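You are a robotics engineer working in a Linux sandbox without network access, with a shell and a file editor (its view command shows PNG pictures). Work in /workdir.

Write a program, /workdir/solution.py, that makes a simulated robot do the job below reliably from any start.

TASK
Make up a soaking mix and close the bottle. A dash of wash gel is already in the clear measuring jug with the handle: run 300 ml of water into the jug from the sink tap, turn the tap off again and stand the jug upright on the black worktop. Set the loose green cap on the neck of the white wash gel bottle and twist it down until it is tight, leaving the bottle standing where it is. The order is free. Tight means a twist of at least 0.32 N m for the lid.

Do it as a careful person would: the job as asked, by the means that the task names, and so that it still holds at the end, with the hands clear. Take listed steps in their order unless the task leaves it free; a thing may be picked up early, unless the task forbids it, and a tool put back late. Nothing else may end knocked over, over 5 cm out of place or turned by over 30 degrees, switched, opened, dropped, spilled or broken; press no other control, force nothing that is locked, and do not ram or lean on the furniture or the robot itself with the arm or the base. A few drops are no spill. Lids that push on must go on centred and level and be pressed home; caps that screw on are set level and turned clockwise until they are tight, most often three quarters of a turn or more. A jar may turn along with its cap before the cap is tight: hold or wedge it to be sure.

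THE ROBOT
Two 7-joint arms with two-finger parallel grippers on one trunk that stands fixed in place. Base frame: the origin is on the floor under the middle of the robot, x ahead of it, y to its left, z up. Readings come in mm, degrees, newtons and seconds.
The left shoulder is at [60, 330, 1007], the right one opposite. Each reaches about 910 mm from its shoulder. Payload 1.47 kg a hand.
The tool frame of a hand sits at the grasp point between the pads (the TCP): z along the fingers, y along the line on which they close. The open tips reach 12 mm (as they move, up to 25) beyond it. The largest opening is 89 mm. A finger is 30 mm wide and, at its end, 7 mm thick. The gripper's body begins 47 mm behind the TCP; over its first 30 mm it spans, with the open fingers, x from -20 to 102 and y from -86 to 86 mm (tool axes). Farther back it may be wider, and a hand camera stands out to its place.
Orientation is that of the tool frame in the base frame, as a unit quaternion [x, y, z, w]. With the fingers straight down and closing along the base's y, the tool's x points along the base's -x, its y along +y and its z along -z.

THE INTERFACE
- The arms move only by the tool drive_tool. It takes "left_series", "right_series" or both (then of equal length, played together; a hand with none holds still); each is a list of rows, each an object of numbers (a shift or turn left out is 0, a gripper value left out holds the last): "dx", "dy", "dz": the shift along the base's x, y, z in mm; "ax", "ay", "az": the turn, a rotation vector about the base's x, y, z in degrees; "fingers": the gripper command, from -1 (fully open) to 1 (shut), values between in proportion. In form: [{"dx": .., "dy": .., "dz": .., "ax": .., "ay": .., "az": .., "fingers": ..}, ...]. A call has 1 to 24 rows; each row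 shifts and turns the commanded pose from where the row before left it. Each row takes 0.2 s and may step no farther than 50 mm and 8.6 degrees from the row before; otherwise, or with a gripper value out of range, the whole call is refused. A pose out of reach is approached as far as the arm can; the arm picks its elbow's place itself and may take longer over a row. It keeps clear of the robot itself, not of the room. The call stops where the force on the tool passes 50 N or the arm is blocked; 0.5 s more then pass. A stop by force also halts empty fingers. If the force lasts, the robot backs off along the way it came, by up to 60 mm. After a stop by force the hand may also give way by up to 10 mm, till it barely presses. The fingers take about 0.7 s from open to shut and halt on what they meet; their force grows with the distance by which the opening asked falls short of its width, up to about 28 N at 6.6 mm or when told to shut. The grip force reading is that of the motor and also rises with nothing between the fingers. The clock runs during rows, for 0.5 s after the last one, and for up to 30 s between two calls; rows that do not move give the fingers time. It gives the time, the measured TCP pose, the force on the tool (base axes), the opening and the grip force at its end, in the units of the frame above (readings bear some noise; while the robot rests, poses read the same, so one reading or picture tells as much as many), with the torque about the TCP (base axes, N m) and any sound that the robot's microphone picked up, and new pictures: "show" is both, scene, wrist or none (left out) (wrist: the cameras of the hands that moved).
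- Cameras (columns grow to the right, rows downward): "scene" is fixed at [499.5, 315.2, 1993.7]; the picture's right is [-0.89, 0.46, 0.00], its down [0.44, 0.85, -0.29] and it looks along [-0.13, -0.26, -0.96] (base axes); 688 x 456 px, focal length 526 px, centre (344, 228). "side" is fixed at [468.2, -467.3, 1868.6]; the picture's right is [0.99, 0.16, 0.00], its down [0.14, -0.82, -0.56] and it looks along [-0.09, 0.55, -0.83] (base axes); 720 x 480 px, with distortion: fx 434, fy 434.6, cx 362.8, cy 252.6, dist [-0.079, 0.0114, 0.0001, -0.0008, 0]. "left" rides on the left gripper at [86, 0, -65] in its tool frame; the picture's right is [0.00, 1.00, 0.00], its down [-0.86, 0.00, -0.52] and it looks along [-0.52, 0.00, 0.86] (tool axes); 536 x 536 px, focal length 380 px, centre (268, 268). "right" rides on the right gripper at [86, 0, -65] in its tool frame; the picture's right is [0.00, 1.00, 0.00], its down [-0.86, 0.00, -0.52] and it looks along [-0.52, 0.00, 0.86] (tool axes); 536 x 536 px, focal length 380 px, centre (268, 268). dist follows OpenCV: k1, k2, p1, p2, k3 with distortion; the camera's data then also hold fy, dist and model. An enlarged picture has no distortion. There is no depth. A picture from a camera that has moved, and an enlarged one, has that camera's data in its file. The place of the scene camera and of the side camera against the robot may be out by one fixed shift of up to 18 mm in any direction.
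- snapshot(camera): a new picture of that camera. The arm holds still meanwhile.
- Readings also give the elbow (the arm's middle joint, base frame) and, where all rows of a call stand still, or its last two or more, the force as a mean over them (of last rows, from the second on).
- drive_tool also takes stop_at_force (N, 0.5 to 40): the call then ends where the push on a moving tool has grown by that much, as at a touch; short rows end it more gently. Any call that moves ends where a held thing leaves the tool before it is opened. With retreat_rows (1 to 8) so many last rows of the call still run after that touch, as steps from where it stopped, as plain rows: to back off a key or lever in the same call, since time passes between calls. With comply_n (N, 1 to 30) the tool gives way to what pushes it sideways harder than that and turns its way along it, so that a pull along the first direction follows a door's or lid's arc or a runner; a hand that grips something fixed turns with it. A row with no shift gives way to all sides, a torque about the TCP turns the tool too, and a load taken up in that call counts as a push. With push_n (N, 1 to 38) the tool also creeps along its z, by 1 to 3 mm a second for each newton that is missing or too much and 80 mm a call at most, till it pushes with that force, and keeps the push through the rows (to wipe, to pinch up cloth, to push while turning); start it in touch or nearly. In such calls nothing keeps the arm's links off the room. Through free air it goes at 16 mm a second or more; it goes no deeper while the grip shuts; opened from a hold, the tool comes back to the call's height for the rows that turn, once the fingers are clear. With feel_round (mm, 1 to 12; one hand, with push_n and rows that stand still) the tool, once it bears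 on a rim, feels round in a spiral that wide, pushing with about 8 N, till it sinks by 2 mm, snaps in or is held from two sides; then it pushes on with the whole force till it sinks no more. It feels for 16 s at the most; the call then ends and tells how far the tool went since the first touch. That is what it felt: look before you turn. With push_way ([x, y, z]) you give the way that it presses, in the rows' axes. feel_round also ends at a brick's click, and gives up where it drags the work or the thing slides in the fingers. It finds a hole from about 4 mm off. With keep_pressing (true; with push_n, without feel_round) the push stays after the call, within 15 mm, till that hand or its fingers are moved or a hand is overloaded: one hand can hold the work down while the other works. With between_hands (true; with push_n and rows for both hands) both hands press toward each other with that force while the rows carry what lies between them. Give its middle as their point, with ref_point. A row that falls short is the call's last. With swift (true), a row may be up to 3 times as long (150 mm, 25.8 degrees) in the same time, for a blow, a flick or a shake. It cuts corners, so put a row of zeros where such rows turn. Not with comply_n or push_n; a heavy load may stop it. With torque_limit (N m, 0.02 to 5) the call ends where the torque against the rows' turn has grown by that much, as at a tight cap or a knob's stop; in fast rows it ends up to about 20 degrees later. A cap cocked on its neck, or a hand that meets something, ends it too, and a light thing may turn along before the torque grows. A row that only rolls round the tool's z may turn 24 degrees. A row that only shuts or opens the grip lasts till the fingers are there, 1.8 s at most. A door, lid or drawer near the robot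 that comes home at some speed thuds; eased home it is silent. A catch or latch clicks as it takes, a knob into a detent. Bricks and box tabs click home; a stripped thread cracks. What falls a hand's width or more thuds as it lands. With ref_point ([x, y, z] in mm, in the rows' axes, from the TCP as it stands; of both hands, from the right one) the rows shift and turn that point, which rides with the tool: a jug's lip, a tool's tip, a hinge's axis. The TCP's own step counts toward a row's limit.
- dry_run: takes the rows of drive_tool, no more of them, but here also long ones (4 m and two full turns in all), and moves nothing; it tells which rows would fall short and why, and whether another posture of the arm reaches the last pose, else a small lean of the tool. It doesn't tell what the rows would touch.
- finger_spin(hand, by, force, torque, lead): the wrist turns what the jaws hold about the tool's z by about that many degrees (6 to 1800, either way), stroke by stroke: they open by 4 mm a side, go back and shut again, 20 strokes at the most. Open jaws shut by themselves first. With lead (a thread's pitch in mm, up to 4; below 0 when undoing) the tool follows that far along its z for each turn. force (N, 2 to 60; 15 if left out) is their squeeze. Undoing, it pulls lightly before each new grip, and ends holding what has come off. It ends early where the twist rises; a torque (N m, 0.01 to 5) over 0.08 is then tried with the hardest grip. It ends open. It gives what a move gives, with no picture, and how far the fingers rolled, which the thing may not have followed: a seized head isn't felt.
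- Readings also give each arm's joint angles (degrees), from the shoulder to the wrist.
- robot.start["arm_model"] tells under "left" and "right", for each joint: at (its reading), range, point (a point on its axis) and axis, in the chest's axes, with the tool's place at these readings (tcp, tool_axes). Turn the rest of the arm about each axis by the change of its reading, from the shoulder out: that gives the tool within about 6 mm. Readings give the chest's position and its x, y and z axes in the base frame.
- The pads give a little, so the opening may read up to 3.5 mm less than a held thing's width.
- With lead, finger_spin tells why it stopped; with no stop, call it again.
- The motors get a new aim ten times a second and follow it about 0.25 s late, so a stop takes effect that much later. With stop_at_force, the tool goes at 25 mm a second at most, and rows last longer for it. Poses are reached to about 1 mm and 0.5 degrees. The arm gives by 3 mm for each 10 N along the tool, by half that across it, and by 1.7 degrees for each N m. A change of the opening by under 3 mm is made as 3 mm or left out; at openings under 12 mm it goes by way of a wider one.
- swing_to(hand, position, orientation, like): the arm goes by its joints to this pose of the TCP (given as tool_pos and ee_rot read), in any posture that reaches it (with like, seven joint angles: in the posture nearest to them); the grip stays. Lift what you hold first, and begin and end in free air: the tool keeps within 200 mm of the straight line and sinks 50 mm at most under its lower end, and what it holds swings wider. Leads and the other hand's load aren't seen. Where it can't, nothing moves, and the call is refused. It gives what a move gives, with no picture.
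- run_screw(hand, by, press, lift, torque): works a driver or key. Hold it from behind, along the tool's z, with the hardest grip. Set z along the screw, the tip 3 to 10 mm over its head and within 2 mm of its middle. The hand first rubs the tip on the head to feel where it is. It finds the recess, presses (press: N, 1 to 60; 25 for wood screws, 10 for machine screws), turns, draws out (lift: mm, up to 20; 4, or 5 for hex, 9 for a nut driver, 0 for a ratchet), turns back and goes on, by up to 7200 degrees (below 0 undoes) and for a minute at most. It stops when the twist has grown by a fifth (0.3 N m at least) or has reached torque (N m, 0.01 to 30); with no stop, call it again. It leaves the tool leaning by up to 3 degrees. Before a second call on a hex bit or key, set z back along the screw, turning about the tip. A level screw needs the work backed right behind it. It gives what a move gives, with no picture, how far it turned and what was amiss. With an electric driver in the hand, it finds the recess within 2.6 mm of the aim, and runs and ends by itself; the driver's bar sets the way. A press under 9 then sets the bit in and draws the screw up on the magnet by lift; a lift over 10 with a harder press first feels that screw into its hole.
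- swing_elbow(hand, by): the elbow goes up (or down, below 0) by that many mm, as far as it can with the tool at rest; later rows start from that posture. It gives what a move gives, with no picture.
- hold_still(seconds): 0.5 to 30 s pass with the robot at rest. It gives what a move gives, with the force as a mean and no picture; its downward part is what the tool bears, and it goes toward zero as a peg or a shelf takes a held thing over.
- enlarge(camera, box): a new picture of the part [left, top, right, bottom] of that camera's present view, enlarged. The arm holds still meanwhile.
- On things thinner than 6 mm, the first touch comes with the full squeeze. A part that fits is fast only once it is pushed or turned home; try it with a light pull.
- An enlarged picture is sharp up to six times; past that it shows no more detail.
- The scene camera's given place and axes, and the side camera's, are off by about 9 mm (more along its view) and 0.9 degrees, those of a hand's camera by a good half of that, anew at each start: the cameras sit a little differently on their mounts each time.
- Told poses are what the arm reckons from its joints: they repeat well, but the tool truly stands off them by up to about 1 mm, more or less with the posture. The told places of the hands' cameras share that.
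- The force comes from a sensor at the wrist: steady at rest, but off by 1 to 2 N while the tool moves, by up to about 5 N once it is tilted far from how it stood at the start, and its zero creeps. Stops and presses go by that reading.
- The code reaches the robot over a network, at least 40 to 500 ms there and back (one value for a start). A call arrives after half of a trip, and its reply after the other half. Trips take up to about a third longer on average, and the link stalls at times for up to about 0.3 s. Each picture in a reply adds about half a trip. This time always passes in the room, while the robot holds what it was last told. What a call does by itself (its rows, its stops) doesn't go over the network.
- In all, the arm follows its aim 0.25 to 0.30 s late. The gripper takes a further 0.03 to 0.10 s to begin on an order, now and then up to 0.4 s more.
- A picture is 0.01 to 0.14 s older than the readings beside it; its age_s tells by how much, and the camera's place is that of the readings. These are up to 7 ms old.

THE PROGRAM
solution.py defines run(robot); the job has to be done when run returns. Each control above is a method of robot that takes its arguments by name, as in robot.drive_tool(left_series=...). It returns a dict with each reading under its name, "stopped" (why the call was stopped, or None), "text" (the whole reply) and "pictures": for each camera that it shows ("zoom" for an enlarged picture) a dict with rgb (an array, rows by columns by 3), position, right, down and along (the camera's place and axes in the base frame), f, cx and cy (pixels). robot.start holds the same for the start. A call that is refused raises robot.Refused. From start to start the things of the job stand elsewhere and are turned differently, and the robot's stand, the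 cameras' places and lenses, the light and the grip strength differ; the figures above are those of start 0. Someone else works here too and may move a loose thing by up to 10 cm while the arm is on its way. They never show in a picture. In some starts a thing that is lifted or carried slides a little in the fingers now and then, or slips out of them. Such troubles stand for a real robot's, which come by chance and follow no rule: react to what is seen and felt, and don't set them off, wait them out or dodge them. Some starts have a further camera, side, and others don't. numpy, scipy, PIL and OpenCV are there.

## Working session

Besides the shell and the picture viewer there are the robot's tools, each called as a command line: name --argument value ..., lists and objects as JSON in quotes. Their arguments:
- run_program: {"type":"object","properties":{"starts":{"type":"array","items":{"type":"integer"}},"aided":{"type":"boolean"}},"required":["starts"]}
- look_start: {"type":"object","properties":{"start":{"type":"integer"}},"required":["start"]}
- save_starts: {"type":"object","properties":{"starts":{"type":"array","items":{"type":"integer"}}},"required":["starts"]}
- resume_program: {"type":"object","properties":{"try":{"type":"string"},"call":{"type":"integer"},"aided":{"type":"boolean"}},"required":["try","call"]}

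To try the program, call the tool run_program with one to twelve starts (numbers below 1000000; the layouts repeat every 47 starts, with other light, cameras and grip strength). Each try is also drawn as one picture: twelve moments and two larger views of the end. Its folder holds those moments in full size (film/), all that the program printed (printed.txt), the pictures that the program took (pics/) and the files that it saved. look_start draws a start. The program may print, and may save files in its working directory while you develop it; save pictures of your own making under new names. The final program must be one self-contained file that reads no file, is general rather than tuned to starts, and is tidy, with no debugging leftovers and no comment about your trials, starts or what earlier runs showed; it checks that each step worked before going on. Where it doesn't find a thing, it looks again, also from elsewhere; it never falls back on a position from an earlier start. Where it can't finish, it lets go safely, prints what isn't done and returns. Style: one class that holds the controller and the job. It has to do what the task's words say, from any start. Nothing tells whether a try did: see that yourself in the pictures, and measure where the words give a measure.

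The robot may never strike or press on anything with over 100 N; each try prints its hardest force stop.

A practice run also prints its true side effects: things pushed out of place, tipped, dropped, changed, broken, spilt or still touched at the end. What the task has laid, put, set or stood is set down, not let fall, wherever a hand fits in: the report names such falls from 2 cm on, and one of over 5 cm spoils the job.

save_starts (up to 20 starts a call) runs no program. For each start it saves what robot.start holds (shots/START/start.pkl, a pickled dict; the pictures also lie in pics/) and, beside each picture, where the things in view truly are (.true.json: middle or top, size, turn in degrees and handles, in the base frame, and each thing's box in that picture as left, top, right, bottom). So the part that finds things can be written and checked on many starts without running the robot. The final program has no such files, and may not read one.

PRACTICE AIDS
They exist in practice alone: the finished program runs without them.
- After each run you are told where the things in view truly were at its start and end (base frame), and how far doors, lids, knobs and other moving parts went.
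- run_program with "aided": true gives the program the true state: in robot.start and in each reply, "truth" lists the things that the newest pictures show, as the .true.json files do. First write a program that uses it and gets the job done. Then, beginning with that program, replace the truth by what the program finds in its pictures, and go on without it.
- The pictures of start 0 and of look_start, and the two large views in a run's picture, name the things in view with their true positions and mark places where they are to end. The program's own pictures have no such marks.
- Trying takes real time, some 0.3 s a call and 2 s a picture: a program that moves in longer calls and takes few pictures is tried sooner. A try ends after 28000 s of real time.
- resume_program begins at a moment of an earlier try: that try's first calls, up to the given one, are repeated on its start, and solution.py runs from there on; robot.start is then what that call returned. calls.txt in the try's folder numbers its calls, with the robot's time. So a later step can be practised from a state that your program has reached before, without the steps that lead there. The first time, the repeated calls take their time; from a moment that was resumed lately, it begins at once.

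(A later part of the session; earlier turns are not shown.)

```bash
cd /workdir && ls && wc -l src/*.py dev/* && cat mk.sh && cat src/a_head.py src/b_see.py
```

```text
__pycache__
dev
mk.sh
old
pics
runs
shots
solution.py
src
start0
  180 src/a_head.py
  162 src/b_see.py
  218 src/c_ctrl.py
  159 src/d_see.py
  124 src/e_jug.py
  299 src/f_cap.py
    4 src/z_run.py
   65 dev/aid.py
   12 dev/data.py
   36 dev/ex.py
   46 dev/ex1.py
  103 dev/ex2.py
   26 dev/ex3.py
   27 dev/ex4.py
   68 dev/fake.py
   48 dev/kin.py
    3 dev/lg.sh
   52 dev/log.py
   17 dev/u.py
 1649 total
#!/bin/bash
cd /workdir
cat src/[a-z]_*.py "$@" > solution.py && python3 -m py_compile solution.py
"""Runs 300 ml of tap water into the measuring jug and screws the cap onto the wash gel bottle.

Lengths are in mm, angles in degrees, forces in N and torques in N m. A pose is a pair (place, axes).
"""
import itertools
import time

import cv2
import numpy as np
from scipy.spatial.transform import Rotation

LEFT, RIGHT = "left", "right"
JUG, BOTTLE, CAPPED, CAP, CUP, TAP = "jug", "bottle", "capped bottle", "cap", "cup", "tap"
UP = np.array([0.0, 0.0, 1.0])

# The job.
WATER, WATER_TOLERANCE, WATER_WEIGHT = 300.0, 8.0, 0.00981
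TIGHT = 0.32
ATTEMPTS = 8
CARRY_HEIGHT = 32.0

# Capping: tilts of the hand, openings that hold the cap, and the opening that lets go of it. A bottle that only the
# worktop holds gets a part of the thread's three quarters of a turn from the fingers, and the rest from the palm.
CAP_TILTS, CAP_WIDTHS, CAP_RELEASE = (0, 15, 25, 35, 45), (34, 42), 52
FREE_TURN, PALM_PUSH = 225.0, 45.5

# The robot: the widest opening, how far the arm gives for each newton and how far it may give at rest, the place of
# the force sensor, a hand camera's place and axes (right, down, along) in the tool frame, and the least bend of the
# elbow that a plan may ask for.
OPEN, GIVE, MOST_GIVE = 88.8, 0.85, 35.0
SENSOR_PLACE = np.array([0.0, 0.0, -165.0])
CAMERA_PLACE = np.array([86.0, 0.0, -65.0])
CAMERA_AXES = np.array([[0.0, 1.0, 0.0], [-0.856, 0.0, -0.517], [-0.517, 0.0, 0.856]]).T
ELBOW_STRAIGHT = 30.0

# In the tool frame: the middle of the palm's edge, and the edges of an open finger that the hand's camera sees.
PALM_EDGE = np.array([-19.0, 0.0, -47.0])
FINGER_EDGES = np.array([((-14.7, 44.4, -22), (-14.7, 44.4, 7)), ((-9, 44.5, 11.4), (10, 44.5, 11.4)),
                         ((14, 47, 11.9), (14, 50.5, 11.9)), ((15, 51.7, 9), (15, 51.7, 1)),
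                         ((15, 52.25, -3.5), (15, 52.7, -14))])

# Ways between two poses: the least height in between, and the share by which both ends are drawn to the shoulder.
DETOURS = [(0, 0), (1200, 0), (1290, 0), (1290, 0.2), (1380, 0.2)]

# Where the hand cameras look from (eye, target and facing), in rounds; a later round is for what is still missing.
SINK_VIEWS = [[((470, -260, 1430), (600, -230, 920), 0), ((560, -400, 1420), (690, -240, 920), 15)],
              [((430, -150, 1430), (640, -260, 920), 0), ((430, -420, 1430), (620, -300, 920), 25)]]
WORKTOP_VIEWS = [[((420, 380, 1420), (450, 390, 920), 0), ((580, 390, 1390), (630, 400, 920), 0),
                  ((580, 130, 1390), (630, 100, 920), -20), ((420, 110, 1420), (450, 80, 920), -20)],
                 [((450, 0, 1400), (540, -60, 920), -40), ((600, 260, 1380), (790, 250, 920), 0),
                  ((380, 250, 1420), (390, 250, 920), 0), ((420, 540, 1410), (450, 620, 920), 20),
                  ((570, 520, 1380), (700, 620, 920), 20)]]
PARKING = {LEFT: WORKTOP_VIEWS[0][0], RIGHT: SINK_VIEWS[0][1]}

# The loose things: radii, and heights above the floor as they stand on the worktop.
WORKTOP = 920.0
JUG_RADIUS, JUG_TOP, JUG_TAPER = 52.5, 1050.0, 3.5
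JUG_HANDLE = [((55, 0, 1030), (90, 0, 1030), 8), ((90, 0, 1030), (90, 0, 955), 8)]
BOTTLE_RADIUS, BOTTLE_SHOULDER, COLLAR_RADIUS, COLLAR_TOP = 33.0, 1050.0, 18.0, 1100.0
MOUTH_RADIUS, NECK_RADIUS, NECK_TOP, CAPPED_TOP = 14.6, 15.4, 1118.0, 1123.0
CAP_RADIUS, CAP_HEIGHT, CAP_OVERLAP = 19.0, 16.0, 9.5
CUP_RADIUS, CUP_TOP = 30.0, 990.0

# The sink unit in its own frame: the origin is on the floor under the tap, and x points to the back wall.
SINK_TOP, SINK, BASIN = 922.0, (-367, 99, -282, 184), (-335, -61, -245, 147)
SPOUT = (-217, -22, 1124)
LEVER_PIVOT, LEVER_GRIP = (0, -59, 992), (-69, -59, 1008)
LEVER_GRIP_AXES = Rotation.from_euler("yx", (30, -120), degrees=True).as_matrix()
TAP_BEND = [(-108.5 * (1 - np.cos(a)), -11 * (1 - np.cos(a)), 1130 + 104 * np.sin(a)) for a in np.linspace(0, np.pi, 7)]
TAP_RODS = [((0, 0, 920), (0, 0, 1030), 22), ((0, 0, 1030), TAP_BEND[0], 12), ((0, 0, 992), (0, -52, 992), 20),
            ((0, -59, 1000), (-83, -59, 1008), 12)] + [(a, b, 12) for a, b in zip(TAP_BEND, TAP_BEND[1:])]
SOAP_DISH, SOAP_RADIUS = (20, -155, 990), 62.0
BACK_WALL, SIDE_WALL, SHELF_FRONT, SHELF_BOTTOM = 109.0, -394.0, -131.0, 1560.0
STANDS = [(x, y, 0) for x in range(-340, 1, 40) for y in range(360, 881, 40)]


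def unit(v):
    v = np.asarray(v, float)
    return v / np.maximum(np.linalg.norm(v, axis=-1, keepdims=True), 1e-9)


def heading(angle):
    """The level unit vector (or vectors) at this azimuth."""
    a = np.radians(angle)
    return np.stack([np.cos(a), np.sin(a), np.zeros_like(a)], -1)


def azimuth(v):
    return float(np.degrees(np.arctan2(v[1], v[0])))


def wrap(angle):
    return (angle + 180) % 360 - 180


def turn(vector):
    """The rotation matrix of a rotation vector."""
    return cv2.Rodrigues(np.radians(np.asarray(vector, float)))[0]


def turn_between(start, end):
    """The rotation vector that takes one orientation to another."""
    return Rotation.from_matrix(end @ start.T).as_rotvec(degrees=True)


def placed(points, place):
    """Points of a thing's own frame in the base frame; the place is x, y and the turn about the vertical."""
    return np.asarray(points, float) @ turn(UP * place[2]).T + (place[0], place[1], 0)


def pose_of(place):
    return np.r_[place[:2], 0.0], turn(UP * place[2])


def shifted(pose, by):
    return pose[0] + by, pose[1]


def backed(pose, by):
    """The pose drawn back along its fingers."""
    return shifted(pose, -by * pose[1][:, 2])


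def swivelled(pose, centre, rotation):
    """The pose after a turn about a point."""
    return centre + turn(rotation) @ (pose[0] - centre), turn(rotation) @ pose[1]


def leaning(facing, tilt):
    """A tool that points down with its camera on the side `facing`, its tips swung that way by `tilt`."""
    return turn(UP * facing) @ turn((0, -tilt, 0)) @ np.diag([1.0, -1.0, -1.0])


def tilt_of(pose):
    return float(np.degrees(np.arctan2(pose[1][2, 0], -pose[1][2, 2])))


def looking(eye, target, facing):
    """The tool pose that has its camera at `eye`, aimed at `target`, with the picture's top toward `facing`."""
    along = unit(np.subtract(target, eye))
    down = unit(along * (along @ heading(facing)) - heading(facing))
    axes = np.array([np.cross(down, along), down, along]).T @ CAMERA_AXES.T
    return np.asarray(eye, float) - axes @ CAMERA_PLACE, axes


def glide(start, end, long_way=False, step=35.0, swivel=7.0):
    """The poses on the straight way to another pose; a turn about the vertical keeps a held thing level."""
    (p0, a0), (p1, a1) = start, end
    twist = wrap(2 * azimuth(Rotation.from_matrix(a1 @ a0.T).as_quat()[:1:-1]))
    swing = turn_between(a0, turn(-UP * twist) @ a1)
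    if long_way:
        twist -= np.copysign(360.0, twist)
    n = int(max(np.linalg.norm(p1 - p0) / step, np.hypot(np.linalg.norm(swing), twist) / swivel)) + 1
    return [(p0 + (p1 - p0) * t, turn(UP * twist * t) @ turn(swing * t) @ a0) for t in np.arange(1, n + 1) / n]


def tip_depth(gap):
    """How far the finger tips reach past the TCP at this opening."""
    return np.sqrt(55.0 ** 2 - (gap / 2 - 9) ** 2) - 30.2


def hand_balls(gap):
    """Balls (x, y, z, radius) in the tool frame that cover the hand at this opening."""
    tip = tip_depth(gap)
    balls = [(93, 0, -82, 22), (62, 0, -106, 13), (-38, 0, -102, 25), (0, 0, -70, 28), (0, 0, -170, 52),
             (0, 0, -215, 46), (0, 0, -252, 46)]
    for side in (-1, 1):
        for x in (-10, 10):
            balls.append((x, side * (gap / 2 + 3.5), tip - 6, 6))
            balls += [(x, side * (gap / 2 + 6.5), tip - back, 7.5) for back in (19, 31, 43)]
        balls += [(0, side * (gap / 2 + 12), tip - 56, 15), (0, side * (42 + 0.38 * gap), -46 - 0.25 * gap, 13),
                  (0, side * 30, -70, 29), (0, side * 26, -100, 34), (0, side * 20, -128, 40)]
    return np.array(balls, float)


def jug_balls(place, grip):
    """Balls in the tool frame that cover the jug standing at `place` in a hand at the pose `grip`."""
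    points = [heading(a) * (32 + z / 14) + UP * (WORKTOP + z) for a in range(0, 360, 45) for z in (15, 48, 82, 115)]
    points += [(85, 0, z) for z in (960, 985, 1010, 1030)]
    return np.c_[(placed(points, place) - grip[0]) @ grip[1], np.full(len(points), 15.0)]


# ---- Seeing. An outline is an array of points with their tangents, running anticlockwise as the camera sees it.
# A mark is an outline with the layer of the picture that shows it, and how it shows there.

def circle(radius, height, n=48):
    angles = np.arange(n) * 360 / n
    return np.c_[heading(angles) * radius + UP * height, heading(angles + 90)]


def segments(ends, spacing):
    parts = []
    for start, end in np.array(ends, float):
        points = np.linspace(start, end, int(np.linalg.norm(end - start) / spacing) + 2)
        parts.append(np.c_[points, np.broadcast_to(unit(end - start), points.shape)])
    return np.concatenate(parts)


def rectangle(front, back, right, left, height, corner):
    """The straight parts of a level rectangle with round corners."""
    corners = np.array([(front, right, height), (back, right, height), (back, left, height), (front, left, height)])
    sides = zip(corners, np.roll(corners, -1, 0))
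    return segments([(a + corner * unit(b - a), b - corner * unit(b - a)) for a, b in sides], 30)


def moved(outline, pose):
    return np.c_[outline[:, :3] @ pose[1].T + pose[0], outline[:, 3:] @ pose[1].T]


def bright_line(inside, middle, outside):
    return middle - np.maximum(inside, outside)


def more_inside(inside, _, outside):
    return inside - outside


def less_inside(inside, _, outside):
    return outside - inside


def develop(rgb):
    """The layers of a picture: its brightness, its greenness, and the level of light that both are judged by."""
    rgb = cv2.GaussianBlur(np.float32(rgb), (0, 0), 0.6)
    grey = rgb.mean(2)
    red, green, blue = np.moveaxis(rgb / np.median((rgb + 1) / (grey[..., None] + 1), (0, 1)), 2, 0)
    return dict(grey=grey, green=green - (red + blue) / 2, level=cv2.GaussianBlur(grey, (0, 0), 3) + 15)


def sample(view, layer, points):
    """A layer's values where a two-dimensional array of points appears in the view; NaN outside the picture."""
    x, y, depth = np.moveaxis(np.float32((points - view["eye"]) @ view["axes"]), -1, 0)
    scale = np.where(depth > 1, view["f"] / np.maximum(depth, 1), np.float32(1e4))
    return cv2.remap(view[layer], x * scale + (view["cx"] - 0.5), y * scale + (view["cy"] - 0.5), cv2.INTER_LINEAR,
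                     borderMode=cv2.BORDER_CONSTANT, borderValue=np.nan)


def find_edges(view, outline, layer, shows, reach):
    """For each point of an outline: the way across it, the size of a pixel there, and how many pixels off and how
    clear (0 to 1) the best edge within reach is."""
    points, tangents = outline[:, :3], outline[:, 3:]
    rays = points - view["eye"]
    across, pixel = unit(np.cross(rays, tangents)), rays @ view["axes"][:, 2] / view["f"]
    width = int(6 + 5 / pixel.mean()) if shows is bright_line else 5
    offsets = np.arange(-4 * reach - width, 4 * reach + width + 1) / 4
    grid = points[:, None] + np.einsum("n,m,nk->nmk", pixel, offsets, across)
    along = (tangents * pixel[:, None])[:, None]
    profiles = np.mean([sample(view, layer, grid + k * along) for k in (-1.5, 0, 1.5)], 0)
    response = np.nan_to_num(shows(profiles[:, :-2 * width], profiles[:, width:-width], profiles[:, 2 * width:]))
    level = np.nan_to_num(sample(view, "level", points[:, None])[:, 0], nan=np.inf)
    best = response.argmax(1)
    clear = np.tanh(np.maximum(response.max(1), 0) / level * 6) * (best > 0) * (best < 8 * reach)
    return across, pixel, offsets[width:-width][best], clear


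def align(view, marks, pose, freedom, reaches):
    """Fits marks, given in a frame at `pose`, to the view. The frame may shift along and turn about its own axes by
    about `freedom`. Returns its pose and the share of the marks that is seen there."""
    spread, change, fitted = np.r_[freedom, 0.7], np.zeros(7), pose
    for reach in reaches:
        rows, misses, clears = [], [], []
        for outline, layer, shows in marks:
            across, pixel, miss, clear = find_edges(view, moved(outline, fitted), layer, shows, reach)
            across = across @ fitted[1] / pixel[:, None]
            rows.append(np.c_[across, np.radians(np.cross(outline[:, :3], across)), np.ones(len(pixel))])
            misses.append(miss)
            clears.append(clear)
        rows, clears = np.concatenate(rows), np.concatenate(clears)
        misses = np.concatenate(misses) + rows[:, :6] @ change[:6]
        for tolerance in np.geomspace(reach, 0.3 + reach / 8, 6):
            weights = clears / (1 + ((misses - rows @ change) / tolerance) ** 2) ** 2
            weighted = (rows * spread).T * weights / (0.3 + tolerance)
            change = spread * np.linalg.solve(weighted @ (rows * spread) + np.eye(7), weighted @ misses)
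        fitted = pose[0] + pose[1] @ change[:3], pose[1] @ turn(change[3:6])
    return fitted, np.mean(clears * (np.abs(misses - rows @ change) < 1.5))


def marks_of(name, eye=None):
    """How a thing shows from above, in its own frame. Given the eye's place there, only the most exact marks."""
    if name == TAP:
        return [(rectangle(*BASIN, SINK_TOP, 45), "grey", less_inside),
                (rectangle(*SINK, SINK_TOP, 20), "grey", more_inside)]
    if name == JUG:
        return [(circle(JUG_RADIUS + 1, JUG_TOP - 1), "grey", bright_line)]
    if name == CUP:
        return [(circle(CUP_RADIUS, CUP_TOP - 1), "grey", bright_line)]
    if name == BOTTLE:
        mouth = circle(MOUTH_RADIUS, NECK_TOP), "grey", less_inside
        if eye is None:
            return [mouth, (circle(COLLAR_RADIUS, COLLAR_TOP), "green", bright_line)]
        return [mouth, (circle(NECK_RADIUS, NECK_TOP), "grey", bright_line)]
    top = WORKTOP + CAP_HEIGHT if name == CAP else CAPPED_TOP
    outline = circle(CAP_RADIUS - 0.5, top)
    if eye is not None:
        outline[np.sum((eye - outline[:, :3])[:, :2] * outline[:, :2], 1) > 0, 2] -= CAP_HEIGHT - 0.5
    return [(outline, "green", more_inside)]


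def search(view, marks, centre, reach, step):
    """The place within reach of a centre where these level marks show best, and how well (0 to 1)."""
    size, scores = 2 * int(reach / step) + 1, []
    for outline, layer, shows in marks:
        outline = outline[::max(len(outline) // 24, 1)]
        outward = np.cross(outline[:, 3:], UP)[:, :2] * 2.2
        cells = np.rint([outline[:, :2] / step + k * outward for k in (-1, 0, 1)]).astype(int)
        margin = np.abs(cells).max()
        line = (np.arange(size + 2 * margin) - size // 2 - margin) * step
        grid = np.stack(np.broadcast_arrays(centre[0] + line[:, None], centre[1] + line, outline[0, 2]), -1)
        plan, gain = sample(view, layer, grid), 5 / sample(view, "level", grid)
        score = np.zeros((size, size), np.float32)
        for three in np.moveaxis(cells + margin, 1, 0):
            windows = [np.s_[i:i + size, j:j + size] for i, j in three]
            score += np.fmin(np.fmax(shows(*(plan[w] for w in windows)) * gain[windows[1]], 0), 1)
        scores.append(score / len(outline))
    score = cv2.GaussianBlur(np.prod(scores, 0) ** (1 / len(scores)), (3, 3), 0.6)
    best = np.unravel_index(score.argmax(), score.shape)
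    return centre[:2] + (np.array(best) - size // 2) * step, float(score[best])


def locate(view, name, near=None):
    """The place of a standing thing in this view, anywhere or near a place, and the share of it that is seen."""
    marks, along = marks_of(name), view["axes"][:, 2]
    drop = view["eye"][2] - marks[0][0][0, 2]
    centre, reach = (view["eye"] - along * drop / along[2], 0.75 * drop) if near is None else (near, 40)
    spot, score = search(view, marks, centre, reach, max(drop / 230, 0.8))
    spot = np.r_[spot, 0.0]
    (spot, axes), share = align(view, marks_of(name, view["eye"] - spot), pose_of(spot),
                                (4, 4, 0, 0, 0, 2 * (name == TAP)), (8, 5, 3))
    return np.r_[spot[:2], azimuth(axes[:, 0])], min(share, 2.5 * score)


def handle_azimuth(views, place):
    """The side of the jug on which its handle shows as a bright bar."""
    angles, score = np.arange(0, 360, 2.0), 0.0
    bar = segments([rod[:2] for rod in JUG_HANDLE], 7)[1:]
    outlines = np.array([moved(bar, pose_of((*place[:2], angle))) for angle in angles])
    for view in views:
        points = outlines[..., :3]
        across = unit(np.cross(points - view["eye"], outlines[..., 3:])) * 11
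        response = bright_line(*(sample(view, "grey", points + k * across) for k in (-1, 0, 1)))
        score += np.nansum(np.tanh(2 * response / sample(view, "level", points)), 1)
    return angles[np.argmax(score + np.roll(score, 1) + np.roll(score, -1))]
```

```bash
cd /workdir && cat src/c_ctrl.py src/d_see.py
```

```text
class SoakingMix:
    """The controller of both arms, and the job. A step that goes wrong raises RuntimeError."""

    def __init__(self, robot):
        self.robot = robot
        self.state = robot.start
        chest, chest_axes = np.array(self.state["chest position"]), np.array(self.state["chest axes"])
        self.arms = {hand: dict(at=np.array(m["at"]), limits=np.array(m["range"]).T,
                                points=chest + np.array(m["point"]) @ chest_axes,
                                axes=unit(np.array(m["axis"]) @ chest_axes),
                                tcp=chest + np.array(m["tcp"]) @ chest_axes,
                                tool=(np.array(m["tool_axes"]) @ chest_axes).T)
                     for hand, m in robot.start["arm_model"].items()}
        self.mounts = {}        # of each hand's camera: its pose in the tool frame
        self.places = {}        # of each standing thing: x, y and its turn
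        self.ways_out = {}      # of each hand that is at a thing: the opening and the shift that free it
        self.held = None        # what the left hand carries: its name, where it stood, and the pose that took it
        self.water = 0.0
        self.tap_is_shut = True
        self.cap_is_on = False
        self.cap_turn = 0.0     # how far the fingers have turned the cap since it was set on
        self.tightness = 0.0

    # ---- Readings and plain moves

    def reading(self, hand, name):
        return np.array(self.state[f"{hand}_{name}"], float)

    def pose(self, hand):
        return self.reading(hand, "tool_pos"), Rotation.from_quat(self.reading(hand, "ee_rot")).as_matrix()

    def posture(self, hand):
        return self.pose(hand), self.reading(hand, "joint angles")

    def gap(self, hand):
        return float(self.reading(hand, "finger_gap"))

    def rest(self, seconds=0.5):
        self.state = self.robot.hold_still(seconds=seconds)

    def force(self, hand, seconds=0.5):
        """The mean upward force on the resting tool."""
        self.rest(seconds)
        return self.reading(hand, "mean force")[2]

    @staticmethod
    def row(shift=(0, 0, 0), rotation=(0, 0, 0)):
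        return dict(zip(("dx", "dy", "dz", "ax", "ay", "az"), map(float, (*shift, *rotation))))

    def drive(self, hand, rows, **options):
        """Plays rows of any number. Returns why they were stopped, or None."""
        for first in range(0, len(rows), 24):
            self.state = self.robot.drive_tool(**{f"{hand}_series": rows[first:first + 24]}, **options)
            if self.state["stopped"]:
                break
        return self.state["stopped"]

    def follow(self, hand, poses, **options):
        """Goes through these poses. Returns why it was stopped, or None."""
        poses = [self.pose(hand)] + list(poses)
        rows = [self.row(p1 - p0, turn_between(a0, a1)) for (p0, a0), (p1, a1) in zip(poses, poses[1:])]
        return self.drive(hand, rows, **options)

    def move(self, hand, pose, step=15.0, **options):
        """Goes straight to a pose. Returns why it was stopped, or None."""
        return self.follow(hand, glide(self.pose(hand), pose, step=step), **options)

    def settle(self, hand, pose, within):
        """Trims the tool's place. Each move lands with some scatter, so only a part of the miss is taken up."""
        for _ in range(5):
            miss = pose[0] - self.pose(hand)[0]
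            if np.linalg.norm(miss) < within:
                return
            self.drive(hand, [self.row(miss - unit(miss) * min(np.linalg.norm(miss) / 2, 0.6))])

    def reach_for(self, hand, pose, what):
        """Takes the open fingers straight to a pose at a thing, feeling for anything in the way."""
        start = self.pose(hand)[0]
        stopped = self.move(hand, pose, 5.0, stop_at_force=6.0)
        self.ways_out[hand] = self.gap(hand), start - self.pose(hand)[0]
        if stopped or np.linalg.norm(self.pose(hand)[0] - pose[0]) > 5:
            raise RuntimeError(f"the {hand} hand did not get to the {what}")
        self.settle(hand, pose, 1.0)

    def grasp(self, hand, what, narrowest, widest):
        self.set_fingers(hand, 0)
        if not narrowest < self.gap(hand) < widest:
            raise RuntimeError(f"the fingers did not close on the {what}")

    def withdraw(self, hand):
        """Opens a hand that is at a thing, and draws it out."""
        if hand in self.ways_out:
            gap, shift = self.ways_out.pop(hand)
            self.set_fingers(hand, gap)
            self.move(hand, shifted(self.pose(hand), shift))

    def swivel(self, hand, centre, rotation, step, **options):
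        """Turns the tool about a point, in one call. Returns why it was stopped, or None."""
        n = min(24, int(np.linalg.norm(rotation) / step) + 1)
        return self.drive(hand, [self.row(rotation=rotation / n)] * n,
                          ref_point=(centre - self.pose(hand)[0]).tolist(), **options)

    def set_fingers(self, hand, gap):
        self.drive(hand, [dict(fingers=float(np.clip(1 - 2 * gap / OPEN, -1, 1)))])

    # ---- Kinematics and planning

    def forward(self, hand, joints):
        """The tool's place and axes, and each joint's point and axis, at these joint angles."""
        arm = self.arms[hand]
        rotation, shift, points, axes = np.eye(3), np.zeros(3), [], []
        for point, axis, angle in zip(arm["points"], arm["axes"], joints - arm["at"]):
            points.append(rotation @ point + shift)
            axes.append(rotation @ axis)
            rotation = rotation @ turn(axis * angle)
            shift = points[-1] - rotation @ point
        return rotation @ arm["tcp"] + shift, rotation @ arm["tool"], np.array(points), np.array(axes)

    def inverse(self, hand, pose, joints):
        """Joint angles close to these that reach the pose clear of the joints' stops, or None."""
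        low, high = self.arms[hand]["limits"] + [[8], [-8]]
        low[3] = ELBOW_STRAIGHT
        low, high, start = np.minimum(low, joints), np.maximum(high, joints), joints
        for _ in range(15):
            place, tool, points, axes = self.forward(hand, joints)
            miss = np.r_[(pose[0] - place) / 300, cv2.Rodrigues(pose[1] @ tool.T)[0].ravel()]
            if np.abs(miss).max() < 2e-3:
                return joints if np.abs(joints - start).max() < 35 else None
            jacobian = np.r_[np.cross(axes, place - points).T / 300, axes.T]
            step = np.degrees(jacobian.T @ np.linalg.solve(jacobian @ jacobian.T + 5e-4 * np.eye(6), miss))
            joints = np.clip(joints + step * min(1, 20 / np.abs(step).max()), low, high)
        return None

    def shoulder(self, hand):
        return self.arms[hand]["points"][1]

    def body(self, hand, pose, joints, balls):
        """The balls of the hand at this pose in the base frame, with balls along the forearm if joints are given."""
        balls = np.c_[pose[0] + balls[:, :3] @ pose[1].T, balls[:, 3]]
        if joints is None:
            return balls
        elbow, wrist = self.forward(hand, joints)[2][3:5]
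        return np.r_[balls, np.c_[np.linspace(elbow, wrist, 7), np.full(7, 55.0)]]

    def clearance(self, hand, balls, skip=()):
        """The least distance from these balls to the room, the other arm and the things not named in `skip`."""
        points, other = balls[:, :3], LEFT if hand == RIGHT else RIGHT
        rods = [(b[:3], b[:3], b[3]) for b in self.body(other, *self.posture(other), hand_balls(self.gap(other)))]
        rods += [(self.shoulder(h) - 300 * UP, self.shoulder(h), 75) for h in (LEFT, RIGHT)]
        gaps = [] if WORKTOP in skip else [points[:, 2] - WORKTOP]
        drums = {JUG: [(JUG_RADIUS + 2, JUG_TOP)], CUP: [(CUP_RADIUS, CUP_TOP)],
                 CAP: [(CAP_RADIUS, WORKTOP + CAP_HEIGHT)],
                 BOTTLE: [(BOTTLE_RADIUS, BOTTLE_SHOULDER + 15), (CAP_RADIUS + 3, NECK_TOP + 6)]}
        drums = [(self.places[name], *size) for name in drums if name in self.places and name not in skip
                 for size in drums[name]]
        for name, shape in ((JUG, JUG_HANDLE), (TAP, TAP_RODS)):
            if name in self.places:
                rods += [(*placed((a, b), self.places[name]), radius) for a, b, radius in shape]
        if TAP in self.places:
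            x, y, z = ((points - placed((0, 0, 0), self.places[TAP])) @ turn(UP * self.places[TAP][2])).T
            gaps += [BACK_WALL - x, y - SIDE_WALL, np.maximum(SHELF_FRONT - x, SHELF_BOTTOM - z)]
            drums.append((placed(SOAP_DISH, self.places[TAP]), SOAP_RADIUS, SOAP_DISH[2]))
        for place, radius, top in drums:
            beside = np.linalg.norm(points[:, :2] - place[:2], axis=1) - radius
            gaps.append(np.hypot(np.maximum(beside, 0), np.maximum(points[:, 2] - top, 0)))
        starts, ends, radii = map(np.array, zip(*rods))
        offsets, spans = points[:, None] - starts, ends - starts
        along = np.clip(np.sum(offsets * spans, 2) / np.maximum(np.sum(spans ** 2, 1), 1), 0, 1)
        gaps.append(np.min(np.linalg.norm(offsets - along[..., None] * spans, axis=2) - radii, 1))
        return np.min(np.min(gaps, 0) - balls[:, 3])

    def trace(self, hand, posture, poses, balls, skip=()):
        """The posture at the end of these poses and the clearance along them; None and -inf if out of reach."""
        joints, bodies = posture[1], []
        for pose in poses:
            joints = self.inverse(hand, pose, joints)
            if joints is None:
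                return None, -np.inf
            bodies.append(self.body(hand, pose, joints, balls))
        return (poses[-1], joints), self.clearance(hand, np.concatenate(bodies), skip)

    def straight(self, hand, posture, goal, balls, skip=()):
        """The posture after a straight move, or None if that move is not free."""
        if posture is None:
            return None
        end, room = self.trace(hand, posture, glide(posture[0], goal, step=20.0), balls, skip)
        return end if room > 6 else None

    def route(self, hand, posture, goal, balls, detours=DETOURS):
        """The poses of a free way to the goal, direct or over the things, and the posture there; or two Nones."""
        if posture is None:
            return None, None
        ends = min(self.clearance(hand, self.body(hand, pose, None, balls)) for pose in (posture[0], goal))
        best, most_room = (None, None), min(6, ends - 2)
        for long_way, (height, pull) in itertools.product((False, True), detours):
            start, end = [(np.r_[(p + (self.shoulder(hand) - p) * pull)[:2], max(p[2], height)], axes)
                          for p, axes in (posture[0], goal)]
            poses = glide(start, end, long_way)
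            if height:
                poses = glide(posture[0], start) + poses + glide(end, goal)
            there, room = self.trace(hand, posture, poses, balls)
            if room > most_room:
                best, most_room = (poses, there), room
            if most_room > min(35, ends - 2) and best[0]:
                break
        return best

    def travel(self, hand, goal, detours=DETOURS):
        """Takes the hand, with what it carries, along a free way to the goal."""
        balls = np.r_[hand_balls(self.gap(hand)), self.load()] if hand == LEFT else hand_balls(self.gap(hand))
        poses, _ = self.route(hand, self.posture(hand), goal, balls, detours)
        if poses is None:
            raise RuntimeError(f"the {hand} hand finds no free way")
        stopped = self.follow(hand, poses)
        if stopped or np.linalg.norm(self.pose(hand)[0] - goal[0]) > 10:
            raise RuntimeError(f"the {hand} hand did not arrive: {stopped}")

    # ---- Looking

    def picture(self, hand):
        """A picture from the resting hand's camera, with the tool's pose."""
        self.rest()
        return self.robot.snapshot(camera=hand)["pictures"][hand], self.pose(hand)

    def view(self, hand, picture, pose):
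        eye, axes = self.mounts[hand]
        return dict(picture, **develop(picture["rgb"]), eye=pose[0] + pose[1] @ eye, axes=pose[1] @ axes)

    def calibrate(self, hand, pictures):
        """Finds how a camera sits on its hand from the outline of the open fingers in the mean of its pictures."""
        picture, (place, tool) = pictures[-1]
        eye = (np.array(picture["position"]) - place) @ tool
        axes = tool.T @ np.array([picture[axis] for axis in ("right", "down", "along")]).T
        view = dict(picture, **develop(np.mean([p["rgb"] for p, _ in pictures], 0)), eye=eye, axes=axes)
        outline = segments(np.r_[FINGER_EDGES[:, ::-1], FINGER_EDGES * (1, -1, 1)] - eye, 1.0)
        (origin, rotation), share = align(view, [(outline, "grey", less_inside)], (eye, np.eye(3)),
                                          (5, 5, 5, 0.6, 0.6, 0.6), (45, 30, 15, 6, 3, 3))
        if share < 0.45:
            raise RuntimeError(f"the {hand} camera does not show the fingers")
        self.mounts[hand] = eye + rotation.T @ (eye - origin), rotation.T @ axes

    def look_round(self, hand, viewpoints):
        """The views from these viewpoints. The first round of a hand also calibrates its camera."""
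        pictures = []
        if hand not in self.mounts:
            self.set_fingers(hand, OPEN)
            pictures.append(self.picture(hand))
        for viewpoint in viewpoints:
            self.travel(hand, looking(*viewpoint), DETOURS[1:])
            pictures.append(self.picture(hand))
        if hand not in self.mounts:
            self.calibrate(hand, pictures)
        return [self.view(hand, *picture) for picture in pictures[-len(viewpoints):]]

    def find_sink(self):
        """Finds the sink unit, and with it the tap, from two views that agree."""
        found = []
        for viewpoints in SINK_VIEWS:
            found += [locate(view, TAP) for view in self.look_round(RIGHT, viewpoints)]
            for a, b in itertools.combinations([place for place, share in found if share > 0.3], 2):
                if np.linalg.norm(a - b) < 10:
                    self.places[TAP] = (a + b) / 2
                    return
        raise RuntimeError("the sink is not to be seen")

    def survey(self, *needed):
        """Finds the loose things on the worktop anew, and whether the cap is on the bottle."""
        sightings = {name: [] for name in (JUG, CUP, CAP, BOTTLE, CAPPED)}
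        for viewpoints in WORKTOP_VIEWS:
            for view, name in itertools.product(self.look_round(LEFT, viewpoints), sightings):
                place, share = locate(view, name)
                if share > 0.6:
                    sightings[name].append((share, place, view))
            best = {name: max(seen, key=lambda sighting: sighting[0], default=(0, None))
                    for name, seen in sightings.items()}
            self.cap_is_on = best[CAPPED][0] > best[BOTTLE][0] and not self.held
            if self.cap_is_on:
                best[BOTTLE] = best[CAPPED]
            standing = {JUG, CUP, BOTTLE} if self.cap_is_on or self.held else {JUG, CUP, BOTTLE, CAP}
            places = {name: best[name][1] for name in standing if best[name][0]}
            missing = standing - set(places)
            if not missing:
                break
        if JUG in places:
            places[JUG][2] = handle_azimuth([view for _, _, view in sightings[JUG]], places[JUG])
        self.places = {TAP: self.places[TAP], **places}
        for name in missing.intersection(needed):
            raise RuntimeError(f"the {name} is not to be seen")

    def confirm(self, name, within=12.0):
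        """Measures a thing's place from close by with the left camera. Returns the view."""
        view, known = self.view(LEFT, *self.picture(LEFT)), self.places[name]
        place, share = locate(view, CAPPED if name == BOTTLE and self.cap_is_on else name, known)
        if share < 0.4 or np.linalg.norm(place[:2] - known[:2]) > within:
            raise RuntimeError(f"the {name} is no longer where it was seen")
        self.places[name] = np.r_[place[:2], known[2]]
        return view

    def held_pose(self, height):
        """The pose of the held thing's own point at this height, if it still sits in the fingers as it was taken."""
        _, place, grip = self.held
        tcp, axes = self.pose(LEFT)
        rotation = axes @ grip[1].T
        return tcp + rotation @ (placed((0, 0, height), place) - grip[0]), rotation @ turn(UP * azimuth(grip[1][:, 0]))

    def jug_slide(self):
        """How far the rim of the held jug is seen to have moved in the fingers."""
        if self.gap(LEFT) < 2:
            raise RuntimeError("the jug has slipped from the fingers")
        view, expected = self.view(LEFT, *self.picture(LEFT)), self.held_pose(JUG_TOP - 1)
        marks = [(circle(JUG_RADIUS + 1, 0, 96), "grey", bright_line)]
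        (centre, _), share = align(view, marks, expected, (2, 1, 5, 1, 2, 0), (40, 25, 12, 6))
        return np.linalg.norm(centre - expected[0]) if share > 0.08 else np.inf

    def cap_in_hand(self, view, sag):
        """The centre of the held cap's underside in the tool frame; `sag` is how far it was felt to have sunk."""
        foot, axes = shifted(self.held_pose(WORKTOP), -sag * UP)
        outline = marks_of(CAP, (view["eye"] - foot) @ axes + UP * WORKTOP)[0][0] - np.r_[UP * WORKTOP, 0, 0, 0]
        marks = [(outline[np.abs(outline[:, 1]) < 16.5], "green", more_inside)]
        (seen, _), share = align(view, marks, (foot, axes), (3, 1, 0.5, 0, 1, 0), (25, 12, 5, 3))
        if share < 0.3 or np.linalg.norm(seen - foot) > 6:
            self.set_down()
            raise RuntimeError("the cap has moved in the fingers")
        return (seen - self.pose(LEFT)[0]) @ self.pose(LEFT)[1]

    # ---- Taking up and setting down, with the left hand

    def take_up(self, name, grip, narrowest, widest):
        self.reach_for(LEFT, grip, name)
        self.grasp(LEFT, name, narrowest, widest)
        self.held = name, self.places.pop(name), self.pose(LEFT)
        del self.ways_out[LEFT]

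    def load(self):
        """The balls that cover what the left hand holds, in its tool frame."""
        return jug_balls(*self.held[1:]) if self.held and self.held[0] == JUG else np.zeros((0, 4))

    @staticmethod
    def carried(place, grip, goal, twist):
        """The pose in which a hand that took a thing from `place` by `grip` has it turned, and its frame at `goal`."""
        origin = pose_of(place)[0]
        return shifted(swivelled(grip, origin, UP * twist), goal - origin)

    def plan_stand(self, release):
        """A free place for the held thing, off the ways to the bottle, and the pose that stands it there."""
        _, place, grip = self.held
        loaded, stands = np.r_[hand_balls(self.gap(LEFT)), self.load()], []
        others = [self.places[name][:2] for name in (JUG, BOTTLE, CAP, CUP) if name in self.places]
        if BOTTLE in self.places:
            others += list(np.linspace(self.places[BOTTLE][:2], self.shoulder(RIGHT)[:2], 12))
        for spot in placed(STANDS, self.places[TAP]):
            room = min([np.linalg.norm(spot[:2] - other) for other in others], default=np.inf)
            stands.append((np.linalg.norm((spot - self.pose(LEFT)[0])[:2]) / 10 - min(room, 170), tuple(spot)))
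        for (_, spot), aside in itertools.product(sorted(stands)[:60], (0, -40, 40)):
            twist = azimuth(spot - self.shoulder(LEFT)) + aside - azimuth(grip[1][:, 0])
            down = self.carried(place, grip, np.array(spot), twist)
            above = self.route(LEFT, self.posture(LEFT), shifted(down, CARRY_HEIGHT * UP), loaded)[1]
            there = self.straight(LEFT, above, down, loaded, [WORKTOP])
            if self.straight(LEFT, there, shifted(down, 65 * UP), hand_balls(release), [WORKTOP]):
                return np.r_[spot[:2], place[2] + twist], down
        raise RuntimeError(f"there is no free place for the {self.held[0]}")

    def set_down(self):
        """Stands what the left hand holds on a free part of the worktop."""
        if self.gap(LEFT) < 2:
            self.held = None
            return
        release = self.gap(LEFT) + 22
        place, down = self.plan_stand(release)
        self.travel(LEFT, shifted(down, CARRY_HEIGHT * UP))
        if not self.move(LEFT, shifted(down, -14 * UP), 2.0, stop_at_force=3.0):
            raise RuntimeError(f"the {self.held[0]} was not felt to meet the worktop")
        self.places[self.held[0]], self.held = place, None
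        self.ways_out[LEFT] = release, 65 * UP
        self.withdraw(LEFT)
```

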